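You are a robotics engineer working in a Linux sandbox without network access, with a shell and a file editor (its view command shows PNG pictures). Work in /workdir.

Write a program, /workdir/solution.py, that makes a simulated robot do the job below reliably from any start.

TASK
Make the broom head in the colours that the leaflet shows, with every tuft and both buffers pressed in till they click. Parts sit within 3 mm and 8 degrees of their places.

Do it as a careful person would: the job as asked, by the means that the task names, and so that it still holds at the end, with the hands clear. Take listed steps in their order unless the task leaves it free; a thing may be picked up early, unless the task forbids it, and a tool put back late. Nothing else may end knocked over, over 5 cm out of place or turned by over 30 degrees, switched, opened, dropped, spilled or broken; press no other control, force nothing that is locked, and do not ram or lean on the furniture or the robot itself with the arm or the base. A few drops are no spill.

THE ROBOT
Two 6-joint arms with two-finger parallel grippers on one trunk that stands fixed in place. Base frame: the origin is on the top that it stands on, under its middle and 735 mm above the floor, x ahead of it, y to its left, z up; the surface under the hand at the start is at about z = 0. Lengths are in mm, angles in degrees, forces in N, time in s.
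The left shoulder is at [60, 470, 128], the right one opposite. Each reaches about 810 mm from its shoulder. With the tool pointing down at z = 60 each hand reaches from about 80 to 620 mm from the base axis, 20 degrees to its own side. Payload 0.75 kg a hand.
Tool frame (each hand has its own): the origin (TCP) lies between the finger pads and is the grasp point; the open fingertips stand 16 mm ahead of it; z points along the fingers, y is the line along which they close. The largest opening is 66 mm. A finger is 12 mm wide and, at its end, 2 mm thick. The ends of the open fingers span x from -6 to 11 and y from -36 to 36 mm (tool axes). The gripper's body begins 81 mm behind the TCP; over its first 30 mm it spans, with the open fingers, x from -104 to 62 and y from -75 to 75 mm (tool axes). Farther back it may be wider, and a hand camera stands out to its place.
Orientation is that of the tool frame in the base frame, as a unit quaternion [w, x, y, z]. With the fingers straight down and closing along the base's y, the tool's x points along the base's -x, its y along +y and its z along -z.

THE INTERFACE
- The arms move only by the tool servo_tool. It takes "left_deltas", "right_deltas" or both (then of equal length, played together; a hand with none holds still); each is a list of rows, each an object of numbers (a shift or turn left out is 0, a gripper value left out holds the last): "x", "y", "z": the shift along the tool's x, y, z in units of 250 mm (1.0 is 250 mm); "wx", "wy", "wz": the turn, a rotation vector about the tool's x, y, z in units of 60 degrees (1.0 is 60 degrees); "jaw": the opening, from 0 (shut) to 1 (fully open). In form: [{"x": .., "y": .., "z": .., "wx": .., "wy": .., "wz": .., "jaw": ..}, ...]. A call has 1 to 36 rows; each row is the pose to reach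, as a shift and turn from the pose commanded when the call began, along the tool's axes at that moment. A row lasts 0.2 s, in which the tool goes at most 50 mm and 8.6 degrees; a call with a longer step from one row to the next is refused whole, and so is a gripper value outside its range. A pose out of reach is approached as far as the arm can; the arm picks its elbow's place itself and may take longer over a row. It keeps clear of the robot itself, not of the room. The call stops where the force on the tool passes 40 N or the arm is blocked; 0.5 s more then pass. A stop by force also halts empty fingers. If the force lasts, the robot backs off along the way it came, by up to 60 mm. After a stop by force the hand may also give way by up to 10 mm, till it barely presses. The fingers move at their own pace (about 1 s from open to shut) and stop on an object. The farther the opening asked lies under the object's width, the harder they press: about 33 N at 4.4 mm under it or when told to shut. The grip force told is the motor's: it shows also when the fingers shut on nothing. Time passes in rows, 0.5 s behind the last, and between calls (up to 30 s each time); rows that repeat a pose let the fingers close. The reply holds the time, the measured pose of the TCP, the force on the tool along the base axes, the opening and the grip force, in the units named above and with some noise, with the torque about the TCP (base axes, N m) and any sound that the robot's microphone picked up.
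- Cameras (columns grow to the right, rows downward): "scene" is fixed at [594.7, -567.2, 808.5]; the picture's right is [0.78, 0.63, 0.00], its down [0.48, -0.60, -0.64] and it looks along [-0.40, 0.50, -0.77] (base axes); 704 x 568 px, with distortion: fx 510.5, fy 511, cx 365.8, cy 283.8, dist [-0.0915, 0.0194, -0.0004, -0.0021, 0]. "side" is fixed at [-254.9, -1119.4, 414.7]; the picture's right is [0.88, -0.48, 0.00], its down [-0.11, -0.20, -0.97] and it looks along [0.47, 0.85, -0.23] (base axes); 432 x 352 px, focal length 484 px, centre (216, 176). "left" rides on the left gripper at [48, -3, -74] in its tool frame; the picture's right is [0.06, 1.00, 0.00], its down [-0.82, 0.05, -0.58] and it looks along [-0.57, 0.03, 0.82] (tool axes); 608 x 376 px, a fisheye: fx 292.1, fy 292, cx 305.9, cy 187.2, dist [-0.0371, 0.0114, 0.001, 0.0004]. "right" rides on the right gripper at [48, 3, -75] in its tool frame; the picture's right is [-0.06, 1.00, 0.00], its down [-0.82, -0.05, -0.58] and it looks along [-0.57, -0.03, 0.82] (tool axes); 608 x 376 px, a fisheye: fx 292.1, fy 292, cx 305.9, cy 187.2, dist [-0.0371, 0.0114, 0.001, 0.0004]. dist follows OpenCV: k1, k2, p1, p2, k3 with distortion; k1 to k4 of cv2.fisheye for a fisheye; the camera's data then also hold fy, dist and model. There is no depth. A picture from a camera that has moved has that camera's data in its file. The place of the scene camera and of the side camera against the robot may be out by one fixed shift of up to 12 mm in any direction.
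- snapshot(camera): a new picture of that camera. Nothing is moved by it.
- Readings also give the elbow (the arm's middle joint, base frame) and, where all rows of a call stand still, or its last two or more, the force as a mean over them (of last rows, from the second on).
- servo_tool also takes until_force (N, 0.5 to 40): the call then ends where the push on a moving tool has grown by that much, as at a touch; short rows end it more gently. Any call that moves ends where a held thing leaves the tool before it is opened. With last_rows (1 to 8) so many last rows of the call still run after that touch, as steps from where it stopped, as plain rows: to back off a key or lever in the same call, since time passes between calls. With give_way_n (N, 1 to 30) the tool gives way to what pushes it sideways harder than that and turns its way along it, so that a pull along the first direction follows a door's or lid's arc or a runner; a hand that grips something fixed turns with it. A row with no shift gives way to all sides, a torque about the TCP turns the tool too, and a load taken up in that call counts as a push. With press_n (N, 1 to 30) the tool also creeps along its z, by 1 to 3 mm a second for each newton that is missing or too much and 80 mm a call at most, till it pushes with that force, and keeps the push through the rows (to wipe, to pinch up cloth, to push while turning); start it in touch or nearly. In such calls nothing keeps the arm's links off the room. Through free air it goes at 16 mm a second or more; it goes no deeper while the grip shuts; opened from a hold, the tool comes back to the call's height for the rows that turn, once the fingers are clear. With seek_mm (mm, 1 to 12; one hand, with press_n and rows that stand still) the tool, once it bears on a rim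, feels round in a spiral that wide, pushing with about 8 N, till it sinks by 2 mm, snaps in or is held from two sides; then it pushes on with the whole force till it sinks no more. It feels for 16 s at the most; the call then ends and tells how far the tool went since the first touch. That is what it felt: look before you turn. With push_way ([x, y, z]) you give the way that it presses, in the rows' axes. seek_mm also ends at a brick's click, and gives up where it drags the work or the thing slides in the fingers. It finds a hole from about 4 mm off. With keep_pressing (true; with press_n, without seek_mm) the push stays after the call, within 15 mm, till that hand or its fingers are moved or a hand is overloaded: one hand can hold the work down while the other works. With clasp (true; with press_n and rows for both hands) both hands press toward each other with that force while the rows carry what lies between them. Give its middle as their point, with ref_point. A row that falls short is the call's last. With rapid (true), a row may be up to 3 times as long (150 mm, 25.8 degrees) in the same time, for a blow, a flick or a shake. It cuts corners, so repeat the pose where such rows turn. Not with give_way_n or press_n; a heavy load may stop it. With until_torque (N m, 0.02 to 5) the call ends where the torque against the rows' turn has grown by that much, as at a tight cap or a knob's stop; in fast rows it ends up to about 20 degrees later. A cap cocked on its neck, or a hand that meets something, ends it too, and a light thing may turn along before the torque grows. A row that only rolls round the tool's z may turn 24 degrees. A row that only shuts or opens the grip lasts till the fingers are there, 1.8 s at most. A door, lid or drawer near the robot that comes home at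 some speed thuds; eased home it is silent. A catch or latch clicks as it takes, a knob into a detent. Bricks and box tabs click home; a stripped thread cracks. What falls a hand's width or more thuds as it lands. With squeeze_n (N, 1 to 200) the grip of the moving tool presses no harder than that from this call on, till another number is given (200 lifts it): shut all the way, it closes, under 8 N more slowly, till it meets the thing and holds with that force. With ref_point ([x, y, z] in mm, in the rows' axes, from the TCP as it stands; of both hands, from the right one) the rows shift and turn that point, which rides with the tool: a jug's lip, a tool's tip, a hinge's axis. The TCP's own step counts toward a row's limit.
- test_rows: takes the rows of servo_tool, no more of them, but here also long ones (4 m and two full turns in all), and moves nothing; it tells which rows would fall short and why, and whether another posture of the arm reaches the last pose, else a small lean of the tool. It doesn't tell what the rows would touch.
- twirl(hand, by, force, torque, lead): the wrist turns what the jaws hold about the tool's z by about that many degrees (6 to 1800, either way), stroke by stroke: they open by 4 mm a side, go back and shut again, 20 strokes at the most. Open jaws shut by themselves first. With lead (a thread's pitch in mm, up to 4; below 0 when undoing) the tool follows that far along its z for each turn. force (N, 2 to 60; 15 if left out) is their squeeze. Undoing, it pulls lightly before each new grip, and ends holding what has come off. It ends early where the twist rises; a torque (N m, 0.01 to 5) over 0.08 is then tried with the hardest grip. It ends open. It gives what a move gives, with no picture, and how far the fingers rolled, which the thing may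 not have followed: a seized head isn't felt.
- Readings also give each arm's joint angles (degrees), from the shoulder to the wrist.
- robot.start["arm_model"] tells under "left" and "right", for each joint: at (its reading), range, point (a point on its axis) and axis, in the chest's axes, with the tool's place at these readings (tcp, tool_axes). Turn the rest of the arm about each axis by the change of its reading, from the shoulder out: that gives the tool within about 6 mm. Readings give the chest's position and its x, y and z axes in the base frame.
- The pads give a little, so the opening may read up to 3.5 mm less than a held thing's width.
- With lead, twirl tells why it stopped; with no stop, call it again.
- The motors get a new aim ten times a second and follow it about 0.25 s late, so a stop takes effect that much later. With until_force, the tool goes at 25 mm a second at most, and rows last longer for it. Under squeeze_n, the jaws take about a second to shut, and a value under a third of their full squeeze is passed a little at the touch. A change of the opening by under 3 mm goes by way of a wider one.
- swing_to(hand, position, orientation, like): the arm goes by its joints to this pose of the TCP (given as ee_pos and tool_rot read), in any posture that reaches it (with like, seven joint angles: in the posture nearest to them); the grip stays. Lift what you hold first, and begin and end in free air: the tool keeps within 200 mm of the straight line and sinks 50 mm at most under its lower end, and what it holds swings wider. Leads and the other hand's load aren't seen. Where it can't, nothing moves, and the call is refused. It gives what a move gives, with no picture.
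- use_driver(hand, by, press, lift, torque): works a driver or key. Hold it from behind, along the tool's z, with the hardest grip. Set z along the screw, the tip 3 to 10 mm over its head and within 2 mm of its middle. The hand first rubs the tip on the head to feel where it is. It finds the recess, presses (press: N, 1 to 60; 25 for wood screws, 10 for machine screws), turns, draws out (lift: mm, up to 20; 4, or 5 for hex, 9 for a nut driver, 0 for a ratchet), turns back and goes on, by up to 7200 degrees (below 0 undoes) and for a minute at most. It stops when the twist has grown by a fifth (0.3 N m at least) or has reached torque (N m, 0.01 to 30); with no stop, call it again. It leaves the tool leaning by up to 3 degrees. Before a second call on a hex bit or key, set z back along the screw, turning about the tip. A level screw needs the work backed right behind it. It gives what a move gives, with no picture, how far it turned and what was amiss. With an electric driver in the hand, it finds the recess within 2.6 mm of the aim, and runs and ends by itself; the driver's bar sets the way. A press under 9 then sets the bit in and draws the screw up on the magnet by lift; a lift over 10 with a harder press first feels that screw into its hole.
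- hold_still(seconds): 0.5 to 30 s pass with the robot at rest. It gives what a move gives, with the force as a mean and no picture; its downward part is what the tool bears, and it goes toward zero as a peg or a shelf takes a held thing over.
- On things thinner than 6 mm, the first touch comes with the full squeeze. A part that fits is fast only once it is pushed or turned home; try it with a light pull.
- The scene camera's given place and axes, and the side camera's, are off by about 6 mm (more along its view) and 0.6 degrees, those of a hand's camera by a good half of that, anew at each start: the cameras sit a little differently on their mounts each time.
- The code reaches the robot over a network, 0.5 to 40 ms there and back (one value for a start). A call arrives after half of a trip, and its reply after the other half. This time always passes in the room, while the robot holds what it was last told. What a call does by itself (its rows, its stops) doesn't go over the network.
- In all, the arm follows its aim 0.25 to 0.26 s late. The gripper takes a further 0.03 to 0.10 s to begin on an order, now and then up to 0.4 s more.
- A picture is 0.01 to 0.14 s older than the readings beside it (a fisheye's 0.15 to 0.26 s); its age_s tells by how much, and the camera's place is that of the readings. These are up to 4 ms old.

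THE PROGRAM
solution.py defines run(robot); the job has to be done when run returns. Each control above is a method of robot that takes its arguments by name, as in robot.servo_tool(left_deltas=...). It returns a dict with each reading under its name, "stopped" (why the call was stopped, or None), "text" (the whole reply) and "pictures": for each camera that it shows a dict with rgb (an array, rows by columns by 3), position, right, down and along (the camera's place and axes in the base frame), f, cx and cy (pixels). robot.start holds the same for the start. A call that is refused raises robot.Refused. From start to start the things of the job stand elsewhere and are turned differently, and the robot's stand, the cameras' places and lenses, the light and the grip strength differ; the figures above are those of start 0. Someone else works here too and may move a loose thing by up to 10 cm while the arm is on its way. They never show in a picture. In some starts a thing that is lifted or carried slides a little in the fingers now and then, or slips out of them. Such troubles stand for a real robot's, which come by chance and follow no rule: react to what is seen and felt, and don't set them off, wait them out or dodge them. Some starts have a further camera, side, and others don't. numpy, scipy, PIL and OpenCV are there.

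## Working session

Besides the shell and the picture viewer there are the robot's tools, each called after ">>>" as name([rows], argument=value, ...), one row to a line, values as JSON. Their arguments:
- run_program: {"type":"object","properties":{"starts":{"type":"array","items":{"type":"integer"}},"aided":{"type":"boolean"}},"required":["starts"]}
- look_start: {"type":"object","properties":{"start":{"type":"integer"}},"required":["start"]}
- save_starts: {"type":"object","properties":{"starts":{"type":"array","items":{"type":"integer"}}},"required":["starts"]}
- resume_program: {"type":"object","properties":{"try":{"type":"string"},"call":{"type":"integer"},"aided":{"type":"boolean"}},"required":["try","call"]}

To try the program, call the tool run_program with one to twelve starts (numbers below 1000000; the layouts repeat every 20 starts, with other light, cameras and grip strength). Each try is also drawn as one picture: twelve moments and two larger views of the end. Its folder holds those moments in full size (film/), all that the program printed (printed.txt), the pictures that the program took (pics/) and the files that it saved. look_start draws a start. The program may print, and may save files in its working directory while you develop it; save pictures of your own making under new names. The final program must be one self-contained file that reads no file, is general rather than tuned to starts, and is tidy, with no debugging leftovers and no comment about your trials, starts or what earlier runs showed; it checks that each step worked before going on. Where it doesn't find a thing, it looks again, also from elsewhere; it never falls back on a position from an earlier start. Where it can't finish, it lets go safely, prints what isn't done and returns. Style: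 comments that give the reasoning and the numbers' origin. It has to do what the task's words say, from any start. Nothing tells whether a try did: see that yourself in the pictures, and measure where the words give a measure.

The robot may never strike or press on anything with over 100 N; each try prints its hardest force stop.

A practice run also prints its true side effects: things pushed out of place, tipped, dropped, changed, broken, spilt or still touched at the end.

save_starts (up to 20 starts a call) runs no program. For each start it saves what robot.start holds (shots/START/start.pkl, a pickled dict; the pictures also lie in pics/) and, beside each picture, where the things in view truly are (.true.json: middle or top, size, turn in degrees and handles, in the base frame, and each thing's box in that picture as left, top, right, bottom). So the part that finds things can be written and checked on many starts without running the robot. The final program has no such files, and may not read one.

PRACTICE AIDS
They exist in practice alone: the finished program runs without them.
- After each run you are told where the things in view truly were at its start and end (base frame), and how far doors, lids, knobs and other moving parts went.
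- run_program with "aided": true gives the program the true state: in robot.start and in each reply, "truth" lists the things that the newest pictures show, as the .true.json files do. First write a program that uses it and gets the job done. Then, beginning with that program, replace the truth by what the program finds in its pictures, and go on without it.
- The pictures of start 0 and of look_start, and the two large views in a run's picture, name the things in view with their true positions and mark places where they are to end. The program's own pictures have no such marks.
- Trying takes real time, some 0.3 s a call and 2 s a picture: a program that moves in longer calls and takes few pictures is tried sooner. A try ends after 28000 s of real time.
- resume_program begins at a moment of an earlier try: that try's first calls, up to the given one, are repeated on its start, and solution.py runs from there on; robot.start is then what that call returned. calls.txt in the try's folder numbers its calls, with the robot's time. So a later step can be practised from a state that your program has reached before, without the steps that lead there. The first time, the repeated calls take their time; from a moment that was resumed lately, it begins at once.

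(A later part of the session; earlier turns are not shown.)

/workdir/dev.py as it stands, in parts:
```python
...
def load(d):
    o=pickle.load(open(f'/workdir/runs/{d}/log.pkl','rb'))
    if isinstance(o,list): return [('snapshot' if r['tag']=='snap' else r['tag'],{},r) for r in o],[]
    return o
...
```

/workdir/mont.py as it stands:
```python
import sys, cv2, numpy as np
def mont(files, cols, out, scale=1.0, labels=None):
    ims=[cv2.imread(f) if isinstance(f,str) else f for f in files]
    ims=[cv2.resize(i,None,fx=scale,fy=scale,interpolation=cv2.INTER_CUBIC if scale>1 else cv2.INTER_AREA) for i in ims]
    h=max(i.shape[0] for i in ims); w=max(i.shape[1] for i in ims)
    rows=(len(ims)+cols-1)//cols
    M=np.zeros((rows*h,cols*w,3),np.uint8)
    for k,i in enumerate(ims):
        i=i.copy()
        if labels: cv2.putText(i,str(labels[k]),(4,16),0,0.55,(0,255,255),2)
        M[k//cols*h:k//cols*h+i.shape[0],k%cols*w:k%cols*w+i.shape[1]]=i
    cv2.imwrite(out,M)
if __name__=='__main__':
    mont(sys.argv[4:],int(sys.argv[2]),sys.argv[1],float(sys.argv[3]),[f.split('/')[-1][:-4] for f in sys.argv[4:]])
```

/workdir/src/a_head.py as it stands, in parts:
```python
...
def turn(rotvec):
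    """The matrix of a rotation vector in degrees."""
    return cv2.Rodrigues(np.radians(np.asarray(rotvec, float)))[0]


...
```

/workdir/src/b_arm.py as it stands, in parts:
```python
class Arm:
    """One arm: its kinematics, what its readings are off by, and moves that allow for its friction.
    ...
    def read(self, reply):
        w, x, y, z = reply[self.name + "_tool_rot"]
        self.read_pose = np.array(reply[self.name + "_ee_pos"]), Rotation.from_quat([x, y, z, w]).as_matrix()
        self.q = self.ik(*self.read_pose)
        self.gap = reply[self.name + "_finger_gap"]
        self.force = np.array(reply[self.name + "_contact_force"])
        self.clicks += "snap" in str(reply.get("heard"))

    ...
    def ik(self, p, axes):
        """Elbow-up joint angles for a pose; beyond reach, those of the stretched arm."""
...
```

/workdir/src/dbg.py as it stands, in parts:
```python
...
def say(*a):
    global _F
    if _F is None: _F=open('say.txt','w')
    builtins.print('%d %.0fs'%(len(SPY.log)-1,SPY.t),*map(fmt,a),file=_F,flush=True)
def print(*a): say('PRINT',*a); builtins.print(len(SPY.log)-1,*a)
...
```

```bash
cd /workdir && sed -n '/PICK .* buffer/,$p' runs/010_start14/say.txt | cut -c1-190 | head -70
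```

```text
475 657s PICK left buffer[327.3, 141.0, 12.0] L 8 q [-50.0, -54.0, 83.0, -3.0, 66.0, 136.0]
478 663s   look 0.96 buffer[327.8, 140.8, 12.0] truth-[2.2, 1.2, 0.0] tilt 0
484 670s   settle [0.1, 0.9, -1.0] sag [-0.05, -0.99, -0.8, -0.04, 0.44, -0.03]
485 672s   gap 34.4 [0.5, -2.7, 3.8]
485 672s  PUT buffer[257.0, 227.0, 22.0]
488 678s   held 0.98 buffer[4.5, 0.2, 20.0][-0.14, -0.0, -0.99] gap 34.4 q [-49.0, -88.0, 106.0, -2.0, 66.0, 46.0] truth-[2.7, 2.9, 1.2] tilt 1
488 678s   drift [0.0, 0.0, 0.0]
494 684s   settle [-0.03, 0.17, 0.0] sag [0.01, -0.64, -0.88, -0.01, 0.14, 0.23]
495 686s     at [2.0, -0.9, 10.8] F [-3.0, 5.3, 20.9] next 4.0
496 688s     at [2.3, -1.4, 10.6] F [-2.3, 5.7, 20.2] next 9.0
497 688s     at [2.6, -1.6, 8.8] F [-0.5, 3.4, 20.4] next 15.0
498 689s     at [-0.1, -2.5, 0.3] F [2.2, -5.6, 6.2] next 22.0
499 690s     at [-0.1, -2.7, -1.7] F [4.2, -7.1, 9.8] next 2.0
500 691s   home False [0.1, -2.4, -1.6] [-0.5, -2.1, -3.4]
503 694s   held 0.99 buffer[4.1, 0.3, 17.6][-0.04, 0.01, -1.0] gap 33.5 q [-49.0, -88.0, 106.0, -2.0, 66.0, 46.0] truth-[3.2, 2.7, 1.1] tilt 7
503 694s   drift [0.0, 0.0, 0.0]
510 702s   settle [0.15, -0.21, 0.51] sag [0.2, -0.64, -0.63, -0.13, 0.16, 0.08]
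511 704s     at [0.4, -1.7, 3.1] F [0.4, -1.9, 2.6] next 4.0
512 705s     at [0.1, -1.7, 0.6] F [1.3, -4.5, 3.5] next 9.0
513 706s     at [0.0, -1.7, 0.1] F [2.3, -4.1, 4.6] next 15.0
514 707s    reply servo_tool {'heard': 'snap'}
514 707s     at [0.4, -2.1, -0.7] F [3.3, -5.1, 9.2] next 2.0
515 708s   home True [0.4, -2.1, -0.7] [0.2, 0.0, 3.0]
517 711s PICK left buffer[427.7, 85.8, 12.0] L 18 q [-46.0, -48.0, 74.0, -3.0, 47.0, 20.0]
520 718s   look 1.08 buffer[428.4, 85.1, 12.0] truth-[1.6, 1.9, 0.0] tilt 0
524 723s   settle [-0.3, -0.1, -1.4] sag [-0.08, -0.97, -0.59, -0.06, 0.03, 0.05]
525 724s   gap 34.7 [0.8, -1.6, 0.8]
525 724s  PUT buffer[406.7, -6.2, 12.0]
528 728s   held 1.0 buffer[5.2, 0.6, 19.7][-0.3, -0.02, -0.95] gap 34.7 q [-53.0, -39.0, 39.0, -4.0, 74.0, 26.0] truth-[2.1, 3.9, 1.0] tilt 0
528 728s   drift [0.0, 0.0, 0.0]
534 735s   settle [-0.08, 0.19, 0.28] sag [0.2, -1.2, -1.2, -0.2, 0.1, 0.2]
535 736s   home True [0.8, -0.4, 1.6] [1.5, -1.1, -0.1]
537 740s PICK right buffer[406.7, -6.2, 12.0] L 18 q [51.0, -38.0, 57.0, 8.0, 54.0, -27.0]
541 750s   look 1.05 buffer[406.1, -3.5, 12.0] truth-[2.9, 0.5, 0.0] tilt 0
544 755s   settle [-0.81, 0.78, -0.76] sag [0.1, -1.0, -1.0, 0.1, 0.0, -0.1]
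545 756s   gap 34.4 [0.6, -0.3, -0.4]
545 756s  PUT buffer[256.6, -99.0, 22.0]
548 761s   held 0.98 buffer[6.4, -0.8, 20.8][-0.3, 0.01, -0.95] gap 34.4 q [56.0, -72.0, 89.0, 14.0, 60.0, -54.0] truth-[4.1, -1.5, 2.9] tilt 1
548 761s   drift [0.0, 0.0, 0.0]
553 767s   settle [-0.35, -0.23, -0.3] sag [0.1, -0.86, -0.46, 0.08, -0.03, 0.05]
554 769s     at [0.3, -0.3, 10.0] F [-1.7, -6.4, 13.5] next 4.0
555 770s     at [0.5, 0.3, 9.9] F [-1.0, -4.6, 16.5] next 9.0
556 771s     at [0.9, 0.4, 9.2] F [-1.5, -5.2, 21.1] next 15.0
557 772s     at [0.6, -0.0, 4.3] F [-1.5, 0.4, 18.7] next 22.0
558 773s     at [-0.1, 1.7, -0.2] F [1.1, 4.5, 18.6] next 2.0
559 774s   home False [-0.0, 1.7, -0.4] [1.3, -0.4, 4.4]
562 776s   held 0.96 buffer[4.7, -0.7, 17.4][-0.09, 0.01, -1.0] gap 33.2 q [56.0, -71.0, 89.0, 14.0, 62.0, -54.0] truth-[4.1, -0.5, 2.4] tilt 13
562 776s   drift [0.0, 0.0, 0.0]
569 785s   settle [10.5, -4.0, 1.5] sag [0.4, 0.3, 0.31, 0.5, 0.5, -0.17]
570 787s     at [10.5, -3.1, 19.1] F [2.6, -10.0, 36.8] next 4.0
571 788s    reply servo_tool {'stopped': 'stopped in row 2 (right hand): the force on the tool passed its limit at 43 N (the readings are from after the stop); the commanded pose is now the 
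571 788s PRINT Trying again: the right arm was stopped: stopped in row 2 (right hand): the force on the tool passed its limit at 43 N (the readings are from after the stop); the commanded po
573 791s  PUT buffer[461.4, -276.2, 12.0]
576 797s   held 1.03 buffer[3.2, -0.7, 16.3][-0.04, 0.01, -1.0] gap 33.2 q [26.0, -62.0, 75.0, 0.0, 72.0, -4.0] truth-[2.8, 0.8, -0.6] tilt 2
576 797s   drift [0.0, 0.0, 0.0]
582 804s   settle [-0.25, 0.2, 0.07] sag [0.0, -1.2, -0.4, -0.2, 0.1, 0.1]
583 805s   home True [0.3, -0.5, 1.9] [0.8, 0.9, 0.9]
627 857s STOCK {'cream': 0, 'golden': 0, 'dark': 0, 'buffer': 0}
627 857s PICK right buffer[460.4, -277.4, 12.0] L 8 q [29.0, -57.0, 87.0, -8.0, 52.0, 48.0]
630 866s   look 1.04 buffer[461.0, -277.6, 12.0] truth-[2.0, 1.6, 0.0] tilt 0
632 869s   settle [0.1, -1.3, 0.6] sag [0.02, -0.92, -0.16, 0.07, -0.43, 0.01]
633 871s   gap 34.4 [-0.4, 0.7, 3.9]
633 871s  PUT buffer[256.6, -99.0, 22.0]
634 873s    reply servo_tool {'stopped': 'stopped in row 11 (right hand): the held thing left the tool; the commanded pose is now the measured one', 'heard': 'thud', 'stopped in row 11 (righ
634 873s PRINT Trying again: the right arm was stopped: stopped in row 11 (right hand): the held thing left the tool; the commanded pose is now the measured one.
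679 924s STOCK {'cream': 0, 'golden': 0, 'dark': 0, 'buffer': 0}
679 924s PICK right buffer[458.4, -283.0, 12.0] L 8 q [28.0, -57.0, 89.0, -8.0, 52.0, 47.0]
682 935s   look 1.05 buffer[458.6, -282.9, 12.0] truth-[2.3, 0.9, 0.0] tilt 0
685 939s   settle [-0.75, -0.77, -0.63] sag [0.02, -0.77, -0.56, 0.23, -0.34, -0.16]
686 940s   gap 33.8 [0.6, 0.5, 0.2]
```

View /workdir/runs/010_start14/film.png

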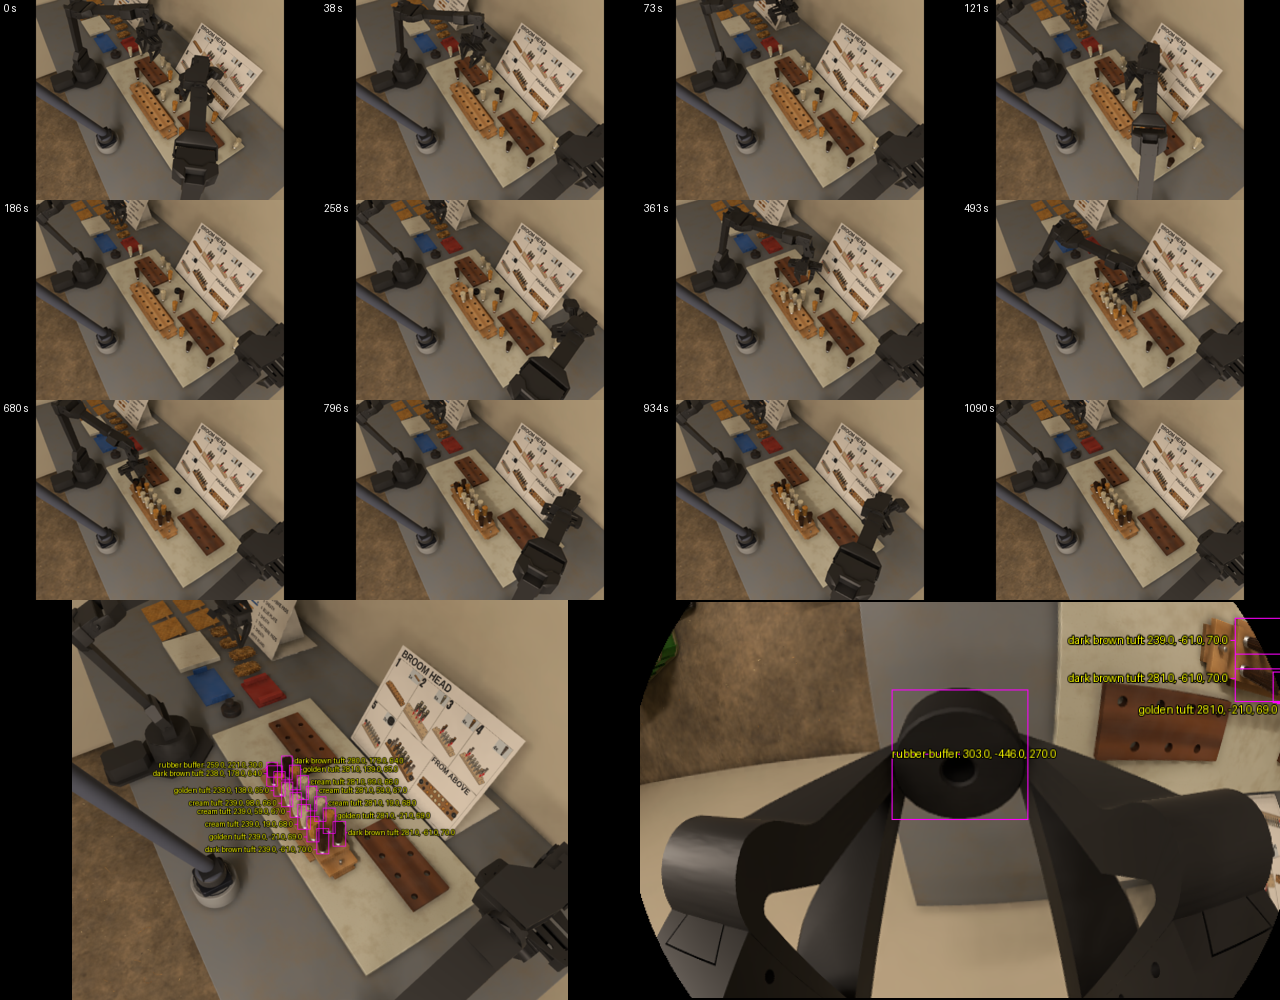

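```bash
cd /workdir && ls -la --time-style=full-iso runs/010_start0 runs/010_start14 | grep -v "^total" | cut -c30-120 | head -20; ls -la --time-style=full-iso runs/010_start14/pics | sed -n '4p;$p' | cut -c30-120; cat > s1.py <<'E'
import sys,re
for d in sys.argv[1:]:
    print('==',d); line=''
    for l in open(f'runs/{d}/say.txt'):
        w=l.split()
        if 'PICK' in l: print(line); line=f"{w[0]} {w[3][0]} {w[4].split('[')[0][:4]} L{l.split(' L ')[1].split()[0]}"
        elif ' look ' in l: line+=f' look{w[3]}'
        elif ' held ' in l: tilt=l.split('tilt')[-1].strip() if 'tilt' in l else ''; line+=f' h{w[3]}/{tilt}'
        elif ' drift ' in l: st=True; n0=int(w[0])
        elif ' settle ' in l and 'n0' in dir() and st: line+=f" |s{int(w[0])-n0-1}"+l[l.index('['):l.index(']')+1].replace(' ',''); st=False; fa=True
        elif ' at ' in l and 'next' in l:
            if fa: line+=' at'+l[l.index('['):l.index(']')+1].replace(' ',''); fa=False
            if 'next 2.0' in l: line+=' F'+l.split('F [')[1].split(']')[0].split(',')[2].strip()
        elif ' home ' in l: line+=' '+w[3][0]
        elif 'PRINT' in l: line+=' !'+l.split('PRINT')[1].strip()[:60]
    print(line)
E
python3 s1.py 010_start0 010_start9 010_start14 | cut -c1-250
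```

```text
 4096 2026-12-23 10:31:20.831013025 +0000 .
 4096 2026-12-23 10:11:00.191067842 +0000 ..
13058 1970-01-01 00:00:00.000000000 +0000 calls.txt
 4096 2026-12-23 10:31:20.739013029 +0000 film
74908 1970-01-01 00:00:00.000000000 +0000 film.png
79950 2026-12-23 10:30:28.347015382 +0000 log.pkl
12288 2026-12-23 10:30:00.337251971 +0000 pics
   77 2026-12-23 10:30:28.251015386 +0000 printed.txt
17458 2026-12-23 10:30:28.251015386 +0000 say.txt
70867 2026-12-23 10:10:57.490788792 +0000 solution.py


  4096 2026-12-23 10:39:07.990992045 +0000 .
  4096 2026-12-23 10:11:00.191067842 +0000 ..
 17895 1970-01-01 00:00:00.000000000 +0000 calls.txt
  4096 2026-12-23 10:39:07.866992051 +0000 film
281467 1970-01-01 00:00:00.000000000 +0000 film.png
962035 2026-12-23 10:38:13.694994484 +0000 log.pkl
 12288 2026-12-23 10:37:43.477062189 +0000 pics
67 1970-01-01 00:00:00.000000000 +0000 000_left.json
20 1970-01-01 00:00:00.000000000 +0000 841_right.png
== 010_start0

123 l crea L14 look0.7 h0.89/2 h0.9/2 |s6[0.39,0.7,-0.85] at[0.2,-4.5,11.7] F21.9 F h0.93/8 |s5[-0.2,0.41,-0.47] at[0.5,-0.6,2.9] F25.9 F h0.98/4 |s6[-1.5,-0.4,-2.1] at[-2.1,0.4,2.9] F8.5 T
178 l crea L14 look0.88 h1.01/2 h1.13/4 |s6[0.2,0.3,1.5] at[0.4,-0.3,4.7] F4.3 T
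204 l crea L14 look0.9 h0.89/1 h0.92/0 |s6[-0.3,3.6,-0.4] at[0.7,-0.7,5.0] F8.5 T
229 l crea L14 look0.92 h0.89/2 h0.97/2 |s1[0.3,-0.4,-1.0] at[0.4,-0.5,8.3] F5.9 T
249 r crea L14 look0.94 h1.19/1 h1.17/1 |s2[0.3,-0.0,-1.2] at[-0.55,0.02,0.81] F8.8 T
270 l crea L14 look0.9 h0.89/1 h0.98/2 |s3[-0.26,-0.18,0.29] at[-0.2,-0.2,2.0] F7.9 T
294 r gold L14 look0.97 h0.96/1 h0.94/1 |s1[0.15,0.3,-0.37] at[1.1,0.1,2.3] F7.9 T
315 r gold L14 look1.0 h1.06/1 h1.05/1 |s6[0.28,-0.4,0.28] at[0.8,0.1,2.5] F8.6 T
341 r gold L14 look1.02 h0.99/2 h1.01/2 |s6[2.2,-1.0,1.1] at[-0.2,0.4,2.2] F4.3 T
365 r gold L14 look0.98 h1.04/1 h1.07/1 |s4[0.1,-0.26,-0.06] at[0.2,-0.3,1.3] F2.7 T
388 r dark L14 look0.77 h0.85/3 h0.84/1 |s6[0.16,0.11,0.48] at[-0.8,0.9,2.8] F7.2 T
413 r dark L14 look0.9 h0.98/2 h0.87/1 |s6[0.21,-0.17,-0.53] at[0.8,-0.1,3.2] F4.7 T
439 l dark L14 look0.87 h0.94/2 h0.97/3 |s6[-0.04,0.37,-0.3] at[0.9,0.2,3.2] F8.1 T
464 l dark L14 look0.97 h0.94/0 h0.95/3 |s6[0.77,-0.34,-0.18] at[0.1,-1.4,5.4] F9.2 T
490 l buff L8 look0.94 h0.92/0 |s6[-0.7,0.7,-1.2] at[0.4,-1.7,11.1] F6.8 T
512 r buff L8 look1.01 !Trying again: the buffer part is not properly in the hand.
566 r buff L8 look1.02 h1.0/1 |s1[0.45,-0.17,0.17] at[-0.2,1.2,1.3] F9.3 T !16 placed
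== 010_start9

123 l crea L14 look0.55 h0.69/0 h0.77/0 |s4[0.12,-0.23,0.14] at[0.1,-2.1,9.4] F28.8 F h0.65/9 |s6[-0.73,0.7,-0.3] at[0.1,-1.9,2.6] F11.5 T
164 l crea L14 look0.99 h0.91/1 h1.05/3 |s4[0.33,-0.24,0.18] at[1.1,-1.1,5.7] F3.2 T
186 l crea L14 look0.99 h0.8/1 h0.71/1 |s1[-0.15,0.43,-0.96] at[0.2,-0.2,3.8] F3.4 T
205 r crea L14 look0.81 h0.81/2 h0.93/5 |s1[-0.16,-0.0,0.17] at[-0.9,0.1,3.4] F9.6 T
225 l crea L14 look0.99 h0.78/1 h0.76/1 |s1[-0.24,-0.08,-0.91] at[0.4,-0.9,2.4] F9.1 T
248 r crea L14 look0.83 h1.07/1 h1.12/1 |s1[-0.46,-0.09,-0.33] at[-0.3,0.4,1.4] F6.1 T
268 r gold L14 look0.98 h0.96/2 h1.0/1 |s2[-0.0,-0.4,-1.1] at[-0.8,2.4,3.7] F4.3 T
292 r gold L14 look1.02 h1.07/1 h1.09/1 |s6[0.1,-1.1,-2.3] at[-0.26,0.33,0.33] F7.3 T
317 r gold L14 look0.98 h1.02/1 h1.06/1 |s6[-1.3,-1.0,-1.2] at[0.1,-0.3,2.8] F1.7 T
341 l gold L14 look0.66 h0.77/3 h0.89/2 |s1[0.14,-0.05,-0.13] at[-0.1,-0.4,1.8] F8.9 T
364 r dark L14 look0.84 h0.95/1 h0.94/2 |s1[-0.09,0.24,0.04] at[0.0,-0.1,1.3] F7.8 T
387 r dark L14 look0.89 h1.0/1 h0.9/1 |s6[0.06,-0.64,-0.2] at[0.5,-0.4,2.4] F8.5 T
411 l dark L14 look1.0 h0.92/0 h0.94/1 |s6[-0.5,1.2,0.5] at[0.9,-1.5,2.6] F5.3 T
437 l dark L14 look0.87 h0.93/0 h0.91/1 |s6[-0.24,0.57,0.42] at[0.1,-0.5,1.8] F7.6 T
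462 l buff L18 look0.98 h0.93/1 |s4[-0.04,-0.49,0.29] at[-0.4,-1.2,2.6] F2.4 T
484 r buff L8 look1.08 h1.0/1 |s4[0.2,-0.34,-0.01] at[0.1,0.7,4.0] F8.6 T !16 placed
== 010_start14

123 l crea L14 look0.96 h1.03/2 h0.93/1 |s6[-0.8,-0.6,-1.2] at[0.2,-0.1,2.7] F7.1 T
149 l crea L14 look0.9 h1.06/1 h1.03/2 |s2[-0.06,0.4,0.12] at[1.0,-0.71,0.9] F4.2 T
169 r crea L14 look0.8 h0.86/1 h0.87/1 |s5[-0.19,-0.32,-0.12] at[-0.1,0.7,5.6] F9.5 T
195 l crea L14 look1.02 h0.69/1 h0.95/4 |s6[0.64,-0.14,0.04] at[0.9,-0.8,3.0] F8.1 T
222 l crea L14 look0.64 h1.05/0 h1.11/2 |s6[-0.24,0.84,-0.22] at[0.8,-0.4,4.4] F6.4 T
248 l crea L14 look0.81 h0.94/1 h0.9/1 |s6[2.2,0.5,1.2] at[-1.3,-3.3,3.9] F10.1 T
273 r gold L14 look1.09 h1.0/0 h1.0/1 |s6[1.3,-1.6,-0.6] at[0.8,0.3,3.4] F7.4 T
299 r gold L14 look0.92 h0.97/1 h0.98/1 |s6[-0.49,-0.11,-0.32] at[2.6,2.7,5.8] F10.1 T
324 l gold L14 look1.06 h0.98/1 h0.97/0 |s1[0.08,-0.25,-0.07] at[0.5,-0.3,1.8] F3.3 T
345 l gold L14 look0.91 h0.92/1 h0.91/1 |s2[0.01,-0.24,0.6] at[0.6,-0.3,2.3] F3.2 T
366 r dark L14 look0.99 h0.94/1 h0.96/1 |s4[0.14,-0.42,0.38] at[2.8,4.5,12.6] F14.8 F h0.94/2 |s6[-0.49,-0.01,-0.05] at[0.4,0.2,5.3] F5.6 T
403 r dark L14 look0.77 h1.02/1 h1.02/1 |s6[-0.7,-1.4,-1.6] at[0.7,5.2,7.5] F8.6 T
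429 l dark L14 look0.9 h0.96/1 h0.98/2 |s1[0.23,0.28,0.3] at[-0.4,-0.6,2.4] F10.4 T
450 l dark L14 look1.01 h0.97/1 h0.99/2 |s6[-0.75,0.34,-0.04] at[-0.4,-0.7,2.6] F4.9 T
475 l buff L8 look0.96 h0.98/1 |s5[-0.03,0.17,0.0] at[2.0,-0.9,10.8] F9.8 F h0.99/7 |s6[0.15,-0.21,0.51] at[0.4,-1.7,3.1] F9.2 T
517 l buff L18 look1.08 h1.0/0 |s5[-0.08,0.19,0.28] T
537 r buff L18 look1.05 h0.98/1 |s4[-0.35,-0.23,-0.3] at[0.3,-0.3,10.0] F18.6 F h0.96/13 |s6[10.5,-4.0,1.5] at[10.5,-3.1,19.1] !Trying again: the right arm was stopped: stopped in row 2 (r h1.03/2 |s5[-0.25,0.2,0.07] T
627 r buff L8 look1.04 hservo_tool/ hTrying/
679 r buff L8 look1.05 h0.99/1 |s6[1.3,0.6,2.1] !Trying again: the right arm was stopped: stopped in row 8 (r h1.03/2 |s2[0.14,-0.38,0.42] T
750 r buff L8 look1.06 h0.99/0 |s6[0.6,0.7,1.5] at[1.4,3.1,16.8] F34.3 F h0.99/0 |s6[1.4,0.6,1.0] at[1.7,1.3,17.9] F31.5 F h0.95/1 |s6[0.8,0.7,1.5] !Trying again: the right arm was stopped: stopped in row 8 (r !Stopped: no room for the hand with the 
```

```bash
cd /workdir && python3 - <<'E'
from dev import *
L,K=load('010_start14')
for i,(n,k,r) in enumerate(L):
    if i>480 and 'truth' in r and i<700:
        t=[t for t in r['truth'] if 'dark' in t['name'] and t['centre'][1]<0]
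        if t and (i<580): print(i,t[0]['centre'],t[0]['tilt'],[ (b['centre'],b['tilt']) for b in r['truth'] if 'buffer' in b['name']])
E
```

```text
481 [238.0, -55.0, 62.0] 0 [([430.0, 87.0, 20.0], 0), ([330.0, 142.0, 20.0], 0)]
482 [238.0, -55.0, 62.0] 0 [([430.0, 87.0, 20.0], 0), ([330.0, 142.0, 20.0], 0)]
483 [238.0, -55.0, 62.0] 0 [([430.0, 87.0, 20.0], 0), ([330.0, 142.0, 20.0], 0)]
484 [238.0, -55.0, 62.0] 0 [([430.0, 87.0, 20.0], 0), ([330.0, 142.0, 20.0], 0)]
485 [238.0, -55.0, 62.0] 0 [([430.0, 87.0, 20.0], 0), ([330.0, 143.0, 20.0], 0)]
486 [238.0, -55.0, 62.0] 0 [([430.0, 87.0, 20.0], 0), ([259.0, 229.0, 133.0], 1)]
487 [238.0, -55.0, 62.0] 0 [([430.0, 87.0, 20.0], 0), ([259.0, 229.0, 133.0], 1)]
488 [238.0, -55.0, 62.0] 0 [([430.0, 87.0, 20.0], 0), ([259.0, 229.0, 133.0], 1)]
489 [238.0, -55.0, 62.0] 0 [([430.0, 87.0, 20.0], 0), ([259.0, 230.0, 56.0], 1)]
490 [238.0, -55.0, 62.0] 0 [([430.0, 87.0, 20.0], 0), ([258.0, 230.0, 49.0], 1)]
491 [238.0, -55.0, 62.0] 0 [([430.0, 87.0, 20.0], 0), ([260.0, 231.0, 50.0], 1)]
492 [238.0, -55.0, 62.0] 0 [([430.0, 87.0, 20.0], 0), ([260.0, 231.0, 50.0], 1)]
493 [238.0, -55.0, 62.0] 0 [([430.0, 87.0, 20.0], 0), ([259.0, 229.0, 50.0], 1)]
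494 [238.0, -55.0, 62.0] 0 [([430.0, 87.0, 20.0], 0), ([259.0, 230.0, 50.0], 1)]
495 [238.0, -55.0, 62.0] 0 [([430.0, 87.0, 20.0], 0), ([261.0, 230.0, 43.0], 1)]
496 [238.0, -55.0, 62.0] 0 [([430.0, 87.0, 20.0], 0), ([261.0, 229.0, 43.0], 1)]
497 [238.0, -55.0, 62.0] 0 [([430.0, 87.0, 20.0], 0), ([261.0, 230.0, 42.0], 7)]
498 [238.0, -55.0, 62.0] 0 [([430.0, 87.0, 20.0], 0), ([259.0, 228.0, 34.0], 7)]
499 [238.0, -55.0, 62.0] 0 [([430.0, 87.0, 20.0], 0), ([259.0, 228.0, 32.0], 7)]
500 [238.0, -55.0, 62.0] 0 [([430.0, 87.0, 20.0], 0), ([259.0, 229.0, 32.0], 7)]
501 [238.0, -55.0, 62.0] 0 [([430.0, 87.0, 20.0], 0), ([259.0, 229.0, 133.0], 7)]
502 [238.0, -55.0, 62.0] 0 [([430.0, 87.0, 20.0], 0), ([260.0, 229.0, 133.0], 7)]
503 [238.0, -55.0, 62.0] 0 [([430.0, 87.0, 20.0], 0), ([260.0, 229.0, 133.0], 7)]
504 [238.0, -55.0, 62.0] 0 [([430.0, 87.0, 20.0], 0), ([259.0, 228.0, 53.0], 2)]
505 [238.0, -55.0, 62.0] 0 [([430.0, 87.0, 20.0], 0), ([258.0, 230.0, 50.0], 1)]
506 [238.0, -55.0, 62.0] 0 [([430.0, 87.0, 20.0], 0), ([258.0, 229.0, 49.0], 1)]
507 [238.0, -55.0, 62.0] 0 [([430.0, 87.0, 20.0], 0), ([258.0, 231.0, 49.0], 1)]
508 [238.0, -55.0, 62.0] 0 [([430.0, 87.0, 20.0], 0), ([259.0, 229.0, 49.0], 1)]
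509 [238.0, -55.0, 62.0] 0 [([430.0, 87.0, 20.0], 0), ([258.0, 230.0, 49.0], 1)]
510 [238.0, -55.0, 62.0] 0 [([430.0, 87.0, 20.0], 0), ([259.0, 230.0, 50.0], 1)]
511 [238.0, -55.0, 62.0] 0 [([430.0, 87.0, 20.0], 0), ([259.0, 229.0, 34.0], 2)]
512 [238.0, -55.0, 62.0] 0 [([430.0, 87.0, 20.0], 0), ([259.0, 229.0, 32.0], 2)]
513 [238.0, -55.0, 62.0] 0 [([430.0, 87.0, 20.0], 0), ([259.0, 229.0, 31.0], 2)]
514 [238.0, -55.0, 62.0] 0 [([430.0, 87.0, 20.0], 0), ([259.0, 229.0, 30.0], 1)]
515 [238.0, -55.0, 62.0] 0 [([430.0, 87.0, 20.0], 0), ([259.0, 229.0, 30.0], 1)]
516 [238.0, -55.0, 62.0] 0 [([430.0, 87.0, 20.0], 0), ([259.0, 228.0, 30.0], 0)]
517 [238.0, -55.0, 62.0] 0 [([430.0, 87.0, 20.0], 0), ([259.0, 228.0, 30.0], 0)]
518 [238.0, -55.0, 62.0] 0 [([430.0, 87.0, 20.0], 0), ([259.0, 228.0, 30.0], 0)]
519 [238.0, -55.0, 62.0] 0 [([430.0, 87.0, 20.0], 0), ([259.0, 228.0, 30.0], 0)]
520 [238.0, -55.0, 62.0] 0 [([430.0, 87.0, 20.0], 0), ([259.0, 228.0, 30.0], 0)]
521 [238.0, -55.0, 62.0] 0 [([430.0, 87.0, 20.0], 0), ([259.0, 228.0, 30.0], 0)]
522 [238.0, -55.0, 62.0] 0 [([430.0, 87.0, 20.0], 0), ([259.0, 228.0, 30.0], 0)]
523 [238.0, -55.0, 62.0] 0 [([430.0, 87.0, 20.0], 0), ([259.0, 228.0, 30.0], 0)]
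524 [238.0, -55.0, 62.0] 0 [([430.0, 87.0, 20.0], 0), ([259.0, 228.0, 30.0], 0)]
525 [238.0, -55.0, 62.0] 0 [([430.0, 87.0, 20.0], 0), ([259.0, 228.0, 30.0], 0)]
526 [238.0, -55.0, 62.0] 0 [([408.0, -4.0, 126.0], 0), ([259.0, 228.0, 30.0], 0)]
527 [238.0, -55.0, 62.0] 0 [([408.0, -4.0, 126.0], 0), ([259.0, 228.0, 30.0], 0)]
528 [238.0, -55.0, 62.0] 0 [([408.0, -4.0, 126.0], 0), ([259.0, 228.0, 30.0], 0)]
529 [238.0, -55.0, 62.0] 0 [([408.0, -2.0, 30.0], 1), ([259.0, 228.0, 30.0], 0)]
530 [238.0, -55.0, 62.0] 0 [([408.0, -3.0, 22.0], 1), ([259.0, 228.0, 30.0], 0)]
531 [238.0, -55.0, 62.0] 0 [([407.0, -2.0, 21.0], 2), ([259.0, 228.0, 30.0], 0)]
532 [238.0, -55.0, 62.0] 0 [([407.0, -2.0, 23.0], 2), ([259.0, 228.0, 30.0], 0)]
533 [238.0, -55.0, 62.0] 0 [([408.0, -3.0, 23.0], 2), ([259.0, 228.0, 30.0], 0)]
534 [238.0, -55.0, 62.0] 0 [([408.0, -2.0, 24.0], 1), ([259.0, 228.0, 30.0], 0)]
535 [238.0, -55.0, 62.0] 0 [([409.0, -3.0, 22.0], 1), ([259.0, 228.0, 30.0], 0)]
536 [238.0, -55.0, 62.0] 0 [([409.0, -3.0, 20.0], 0), ([259.0, 228.0, 30.0], 0)]
537 [238.0, -55.0, 62.0] 0 [([409.0, -3.0, 20.0], 0), ([259.0, 228.0, 30.0], 0)]
538 [238.0, -55.0, 62.0] 0 [([409.0, -3.0, 20.0], 0), ([259.0, 228.0, 30.0], 0)]
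539 [238.0, -55.0, 62.0] 0 [([409.0, -3.0, 20.0], 0), ([259.0, 228.0, 30.0], 0)]
540 [238.0, -55.0, 62.0] 0 [([409.0, -3.0, 20.0], 0), ([259.0, 228.0, 30.0], 0)]
541 [238.0, -55.0, 62.0] 0 [([409.0, -3.0, 20.0], 0), ([259.0, 228.0, 30.0], 0)]
542 [238.0, -55.0, 62.0] 0 [([409.0, -3.0, 20.0], 0), ([259.0, 228.0, 30.0], 0)]
543 [238.0, -55.0, 62.0] 0 [([409.0, -3.0, 20.0], 0), ([259.0, 228.0, 30.0], 0)]
544 [238.0, -55.0, 62.0] 0 [([409.0, -3.0, 20.0], 0), ([259.0, 228.0, 30.0], 0)]
545 [238.0, -55.0, 62.0] 0 [([408.0, -3.0, 20.0], 0), ([259.0, 228.0, 30.0], 0)]
546 [238.0, -55.0, 62.0] 0 [([262.0, -98.0, 132.0], 1), ([259.0, 228.0, 30.0], 0)]
547 [238.0, -55.0, 62.0] 0 [([262.0, -98.0, 132.0], 1), ([259.0, 228.0, 30.0], 0)]
548 [238.0, -55.0, 62.0] 0 [([262.0, -98.0, 132.0], 1), ([259.0, 228.0, 30.0], 0)]
549 [238.0, -55.0, 62.0] 0 [([260.0, -100.0, 58.0], 0), ([259.0, 228.0, 30.0], 0)]
550 [238.0, -55.0, 62.0] 0 [([261.0, -101.0, 51.0], 0), ([259.0, 228.0, 30.0], 0)]
551 [238.0, -55.0, 62.0] 0 [([259.0, -101.0, 50.0], 1), ([259.0, 228.0, 30.0], 0)]
552 [238.0, -55.0, 62.0] 0 [([260.0, -100.0, 50.0], 0), ([259.0, 228.0, 30.0], 0)]
553 [238.0, -55.0, 62.0] 0 [([260.0, -100.0, 50.0], 0), ([259.0, 228.0, 30.0], 0)]
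554 [238.0, -55.0, 62.0] 0 [([260.0, -101.0, 43.0], 0), ([259.0, 228.0, 30.0], 0)]
555 [238.0, -54.0, 62.0] 0 [([261.0, -100.0, 43.0], 0), ([259.0, 229.0, 30.0], 0)]
556 [238.0, -54.0, 62.0] 0 [([261.0, -100.0, 43.0], 2), ([259.0, 229.0, 30.0], 0)]
557 [238.0, -54.0, 62.0] 0 [([261.0, -101.0, 40.0], 18), ([259.0, 229.0, 30.0], 0)]
558 [238.0, -54.0, 62.0] 0 [([260.0, -99.0, 36.0], 18), ([259.0, 229.0, 30.0], 0)]
559 [238.0, -55.0, 62.0] 0 [([260.0, -99.0, 36.0], 18), ([259.0, 229.0, 30.0], 0)]
560 [237.0, -50.0, 138.0] 15 [([259.0, -101.0, 126.0], 13), ([259.0, 215.0, 33.0], 15)]
561 [237.0, -50.0, 138.0] 15 [([259.0, -101.0, 127.0], 13), ([259.0, 215.0, 33.0], 15)]
562 [237.0, -50.0, 138.0] 15 [([259.0, -101.0, 127.0], 13), ([259.0, 215.0, 33.0], 15)]
563 [238.0, -67.0, 70.0] 2 [([268.0, -100.0, 67.0], 2), ([259.0, 215.0, 30.0], 2)]
564 [238.0, -67.0, 70.0] 2 [([270.0, -103.0, 53.0], 2), ([259.0, 215.0, 30.0], 2)]
565 [238.0, -67.0, 70.0] 2 [([270.0, -103.0, 52.0], 2), ([259.0, 215.0, 30.0], 2)]
566 [238.0, -67.0, 70.0] 2 [([271.0, -103.0, 52.0], 2), ([259.0, 215.0, 30.0], 2)]
567 [238.0, -67.0, 70.0] 2 [([271.0, -103.0, 52.0], 2), ([259.0, 215.0, 30.0], 2)]
568 [238.0, -67.0, 70.0] 2 [([270.0, -103.0, 52.0], 2), ([259.0, 215.0, 30.0], 2)]
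569 [238.0, -67.0, 70.0] 2 [([270.0, -104.0, 52.0], 2), ([259.0, 215.0, 30.0], 2)]
570 [238.0, -66.0, 70.0] 2 [([270.0, -103.0, 52.0], 2), ([259.0, 216.0, 30.0], 2)]
571 [238.0, -66.0, 70.0] 2 [([270.0, -103.0, 52.0], 3), ([259.0, 216.0, 30.0], 2)]
572 [238.0, -66.0, 70.0] 2 [([270.0, -103.0, 179.0], 2), ([259.0, 216.0, 30.0], 2)]
573 [238.0, -66.0, 70.0] 2 [([268.0, -104.0, 175.0], 3), ([259.0, 216.0, 30.0], 2)]
574 [238.0, -66.0, 70.0] 2 [([460.0, -273.0, 120.0], 2), ([259.0, 216.0, 30.0], 2)]
575 [238.0, -66.0, 70.0] 2 [([460.0, -273.0, 119.0], 2), ([259.0, 216.0, 30.0], 2)]
576 [238.0, -66.0, 70.0] 2 [([460.0, -273.0, 119.0], 2), ([259.0, 216.0, 30.0], 2)]
577 [238.0, -66.0, 70.0] 2 [([461.0, -275.0, 22.0], 4), ([259.0, 216.0, 30.0], 2)]
578 [238.0, -66.0, 70.0] 2 [([462.0, -275.0, 21.0], 3), ([259.0, 216.0, 30.0], 2)]
579 [238.0, -66.0, 70.0] 2 [([464.0, -275.0, 22.0], 2), ([259.0, 216.0, 30.0], 2)]
```

```bash
cd /workdir
cat > j1.py <<'E'
from dev import *
def calls(d):
    L,K=load(d)
    class R: start=L[0][2]
    arms={h:Arm(R,h) for h in('left','right')}; out=[]
    for i,(n,k,r) in enumerate(L[1:],1):
        for h,a in arms.items():
            q0=a.q; c0=a.ik(*a.command); rows=None
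            if h+'_ee_pos' in r: a.read(r)
            if n=='swing_to' and k['hand']==h:
                w,x,y,z=k['orientation']; a.command=np.array(k['position']),Rotation.from_quat([x,y,z,w]).as_matrix()
            elif n=='servo_tool' and h+'_deltas' in k:
                p,ax=a.command; P=[(p+ax@np.array([w['x'],w['y'],w['z']])*250,ax@turn(np.array([w['wx'],w['wy'],w['wz']])*60)) for w in k[h+'_deltas']]
                rows=np.array([a.ik(*x) for x in P]); a.command=a.read_pose if r['stopped'] else P[-1]
            if rows is not None or (n=='hold_still' and np.abs(a.q-q0).max()>0.005): out.append(dict(i=i,h=h,n=n,q0=q0,c0=c0,rows=rows,q=a.q,c=a.ik(*a.command),F=a.force,gap=a.gap,stopped=r['stopped']))
    return out
if __name__=='__main__':
    import sys
    np.set_printoptions(precision=2,linewidth=220,floatmode='fixed',sign=' ')
    for c in calls(sys.argv[1]):
        if int(sys.argv[2])<=c['i']<=int(sys.argv[3]) and c['h']==sys.argv[4]: print(c['i'],c['n'][:4],0 if c['rows'] is None else len(c['rows']),'dc',c['c']-c['c0'],'dq',c['q']-c['q0'],'lag',c['c']-c['q'])
E
python3 j1.py 010_start0 131 145 left; python3 j1.py 010_start0 192 228 left
```

```text
131 serv 29 dc [-37.62  23.07 -55.02 -21.26  26.42  92.11] dq [-37.31  23.28 -54.40 -21.20  26.40  91.39] lag [-0.20 -0.55 -0.85 -0.06 -0.06  0.39]
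132 hold 0 dc [ 0.00  0.00  0.00  0.00  0.00  0.00] dq [ 0.00  0.14 -0.25 -0.03  0.23  0.07] lag [-0.21 -0.69 -0.60 -0.03 -0.29  0.33]
134 serv 5 dc [-1.27  1.68  7.43  2.45 -7.85 -0.35] dq [-1.36  1.40  7.16  2.57 -8.23 -0.44] lag [-0.12 -0.41 -0.34 -0.14  0.09  0.41]
135 hold 0 dc [ 0.00  0.00  0.00  0.00  0.00  0.00] dq [-0.01 -0.00  0.04  0.00 -0.04 -0.01] lag [-0.11 -0.40 -0.38 -0.14  0.14  0.42]
137 serv 5 dc [-1.25  5.58 -4.97  2.78  4.39 -1.95] dq [-1.14  5.75 -5.35  2.60  4.65 -1.64] lag [-0.22 -0.58  0.00  0.04 -0.12  0.11]
138 serv 2 dc [ 0.29  0.01  1.01 -0.05 -1.06 -0.34] dq [-0.04  0.07  0.84 -0.04 -0.81 -0.07] lag [ 0.11 -0.64  0.17  0.03 -0.38 -0.16]
139 serv 2 dc [ 0.12 -0.58  0.17  0.04 -0.25 -0.08] dq [ 0.04  0.07  0.31  0.22 -0.30 -0.07] lag [ 0.19 -1.29  0.03 -0.15 -0.33 -0.17]
140 serv 2 dc [ 0.08 -0.42 -0.94 -0.20  0.13 -0.01] dq [-0.01 -0.13  0.18 -0.21 -0.13 -0.20] lag [ 0.27 -1.58 -1.08 -0.13 -0.07  0.02]
141 serv 2 dc [ 0.08 -0.01 -0.32  0.05  0.18  0.50] dq [-0.04  0.07 -0.44  0.12  0.05  0.09] lag [ 0.39 -1.65 -0.96 -0.20  0.06  0.43]
142 serv 2 dc [ 0.12 -0.07  0.92 -0.10  0.13  0.10] dq [ 0.32  0.01  0.17 -0.26  0.13  0.22] lag [ 0.19 -1.73 -0.20 -0.04  0.06  0.31]
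143 serv 2 dc [-0.60 -0.08 -0.32  0.24  0.00 -0.50] dq [-0.06 -0.03  0.04  0.01 -0.01 -0.06] lag [-0.36 -1.78 -0.55  0.19  0.07 -0.13]
144 serv 7 dc [-0.15  1.56  2.15  0.14 -2.68 -0.00] dq [-0.45 -0.18  1.25  0.37 -2.42 -0.20] lag [-0.06 -0.03  0.35 -0.05 -0.19  0.06]
145 serv 2 dc [ 0.00  0.52  0.21  0.02  0.05 -0.00] dq [-0.13  0.59  0.47 -0.01 -0.69 -0.01] lag [ 0.07 -0.11  0.10 -0.01  0.55  0.07]
193 serv 4 dc [ 0.64  0.08  4.36 -0.96 -4.55 -0.47] dq [ 0.34  0.09  4.33 -0.89 -4.48 -0.23] lag [ 0.26 -0.67 -0.11  0.06 -0.03 -0.56]
194 serv 2 dc [ 0.14  0.18  0.77 -0.15 -1.05 -0.44] dq [ 0.14 -0.06  1.20 -0.01 -1.32 -0.71] lag [ 0.26 -0.42 -0.54 -0.08  0.24 -0.29]
195 serv 2 dc [ 0.00  0.16 -1.23 -0.08  0.47  0.77] dq [ 0.03  0.30 -1.02 -0.19  1.00  0.19] lag [ 0.23 -0.56 -0.75  0.04 -0.29  0.28]
196 serv 2 dc [-0.12 -1.14  1.40  0.24 -0.93  0.08] dq [ 0.03 -0.05  0.84 -0.02 -0.91  0.16] lag [ 0.08 -1.65 -0.19  0.29 -0.30  0.20]
197 serv 2 dc [-0.17 -0.09 -1.05  0.13  0.39 -0.36] dq [-0.07 -0.05 -0.57  0.30  0.41 -0.08] lag [-0.02 -1.69 -0.67  0.13 -0.32 -0.08]
198 serv 2 dc [ 0.03 -0.04  1.12 -0.41 -0.42 -0.01] dq [ 0.01 -0.00  0.95 -0.26 -1.09 -0.05] lag [ 0.00 -1.72 -0.50 -0.02  0.34 -0.04]
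199 serv 2 dc [-0.01 -0.03 -1.43  0.29  1.07  0.17] dq [ 0.04 -0.03 -0.93  0.06  1.29  0.06] lag [-0.05 -1.73 -0.99  0.21  0.12  0.08]
200 serv 8 dc [-0.08  1.69  2.89  0.16 -3.07 -0.72] dq [ 0.00  0.41  2.03  0.11 -2.79 -0.36] lag [-0.12 -0.45 -0.13  0.26 -0.16 -0.28]
201 serv 2 dc [ 0.00  0.50  0.20 -0.06  0.03  0.00] dq [-0.13  0.16  0.33  0.03 -0.47 -0.08] lag [ 0.00 -0.11 -0.26  0.18  0.35 -0.20]
202 serv 2 dc [ 0.06 -0.87 -0.23 -0.10 -0.31  0.24] dq [-0.02 -0.00 -0.01 -0.00  0.01  0.09] lag [ 0.09 -0.97 -0.48  0.08  0.02 -0.06]
203 serv 3 dc [ 0.00  0.00  0.00  0.00  0.00  0.00] dq [ 0.01 -0.01  0.03 -0.03 -0.14  0.01] lag [ 0.07 -0.97 -0.51  0.11  0.16 -0.07]
204 serv 3 dc [-0.00 -2.51 -6.62 -0.44  7.75  1.65] dq [-0.02 -1.59 -5.95 -0.34  7.60  1.35] lag [ 0.09 -1.89 -1.19  0.01  0.31  0.23]
205 serv 13 dc [ 34.30 -15.09  24.52   0.40 -15.74  31.83] dq [ 34.05 -16.43  24.20   0.56 -15.52  31.51] lag [ 0.34 -0.55 -0.87 -0.14  0.09  0.55]
206 hold 0 dc [ 0.00  0.00  0.00  0.00  0.00  0.00] dq [ 0.09  0.03 -0.03 -0.20  0.01  0.16] lag [ 0.25 -0.57 -0.84  0.06  0.08  0.39]
208 serv 6 dc [ 1.36  5.79  2.87  0.52 -7.85 -0.20] dq [ 1.42  5.59  2.17  0.08 -7.41  0.93] lag [ 0.19 -0.37 -0.14  0.50 -0.36 -0.75]
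209 serv 2 dc [-0.32  0.77  1.02  0.56 -1.79 -1.08] dq [-0.02  0.74  1.21  0.65 -2.21 -1.51] lag [-0.11 -0.34 -0.32  0.41  0.06 -0.31]
210 serv 3 dc [ 0.00  0.00  0.00  0.00  0.00  0.00] dq [ 0.03  0.00  0.16  0.30 -0.11 -0.03] lag [-0.13 -0.35 -0.48  0.11  0.17 -0.29]
211 serv 26 dc [-28.00  15.66 -47.10 -16.46  29.50  67.93] dq [-27.93  15.40 -45.90 -16.45  29.36  67.28] lag [-0.20 -0.09 -1.69  0.10  0.32  0.36]
212 hold 0 dc [ 0.00  0.00  0.00  0.00  0.00  0.00] dq [-0.01  0.03 -0.07  0.00  0.04 -0.01] lag [-0.19 -0.12 -1.62  0.10  0.28  0.37]
214 serv 5 dc [-0.37 -0.27  9.90  0.57 -9.53  0.79] dq [-0.38  0.49  8.37  0.78 -9.01  0.73] lag [-0.18 -0.88 -0.09 -0.11 -0.25  0.43]
215 hold 0 dc [ 0.00  0.00  0.00  0.00  0.00  0.00] dq [-0.01  0.04 -0.06 -0.03  0.13 -0.01] lag [-0.17 -0.92 -0.03 -0.07 -0.37  0.44]
217 serv 4 dc [ 0.53  1.02  4.87 -0.95 -4.98  0.79] dq [ 0.06  0.67  4.95 -0.59 -5.31  0.88] lag [ 0.30 -0.57 -0.12 -0.43 -0.05  0.35]
218 serv 2 dc [ 0.10 -1.32  0.66 -0.36 -0.64  0.02] dq [ 0.08  0.07  0.65 -0.48 -0.59  0.29] lag [ 0.32 -1.95 -0.11 -0.31 -0.10  0.07]
219 serv 2 dc [ 0.02 -0.38  0.00  0.35 -0.05 -0.50] dq [-0.02 -0.30  0.28  0.08 -0.19 -0.03] lag [ 0.36 -2.03 -0.38 -0.04  0.04 -0.40]
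220 serv 2 dc [ 0.04 -0.08 -0.80  0.04  0.20 -0.24] dq [ 0.06  0.12 -0.36  0.13  0.36 -0.50] lag [ 0.34 -2.23 -0.82 -0.14 -0.12 -0.14]
221 serv 2 dc [-0.08 -0.20  0.70 -0.21 -0.42  0.76] dq [ 0.04 -0.33  0.03 -0.27 -0.39  0.03] lag [ 0.22 -2.10 -0.15 -0.08 -0.15  0.59]
222 serv 2 dc [-0.18  1.13  0.13  0.21  0.37  0.23] dq [-0.00 -0.11  0.64  0.04 -0.10  0.52] lag [ 0.04 -0.86 -0.67  0.10  0.32  0.29]
223 serv 2 dc [-0.09  0.24 -0.73  0.14  0.27 -0.80] dq [ 0.02 -0.02 -0.13  0.28  0.57 -0.34] lag [-0.07 -0.61 -1.27 -0.04  0.01 -0.16]
224 serv 7 dc [-0.08  0.83  2.26 -0.47 -2.97  0.83] dq [ 0.00  0.98  0.63 -0.34 -2.01  0.35] lag [-0.16 -0.75  0.37 -0.18 -0.94  0.32]
225 serv 2 dc [ 0.00  0.55  0.23  0.10  0.09  0.01] dq [-0.03  0.12  0.55  0.03 -0.52  0.21] lag [-0.13 -0.33  0.04 -0.10 -0.33  0.12]
226 serv 2 dc [ 0.00  0.68  0.28  0.13  0.11  0.01] dq [ 0.03  0.02  0.15 -0.15 -0.20  0.19] lag [-0.16  0.34  0.17  0.18 -0.02 -0.06]
227 serv 2 dc [ 0.29 -1.17 -0.92 -0.29 -0.02  0.15] dq [-0.04  0.03 -0.09  0.13  0.10 -0.01] lag [ 0.17 -0.86 -0.67 -0.24 -0.14  0.10]
228 serv 3 dc [ 0.00  0.00  0.00  0.00  0.00  0.00] dq [ 0.01 -0.03  0.07 -0.09  0.18  0.11] lag [ 0.16 -0.83 -0.74 -0.15 -0.31 -0.01]
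```

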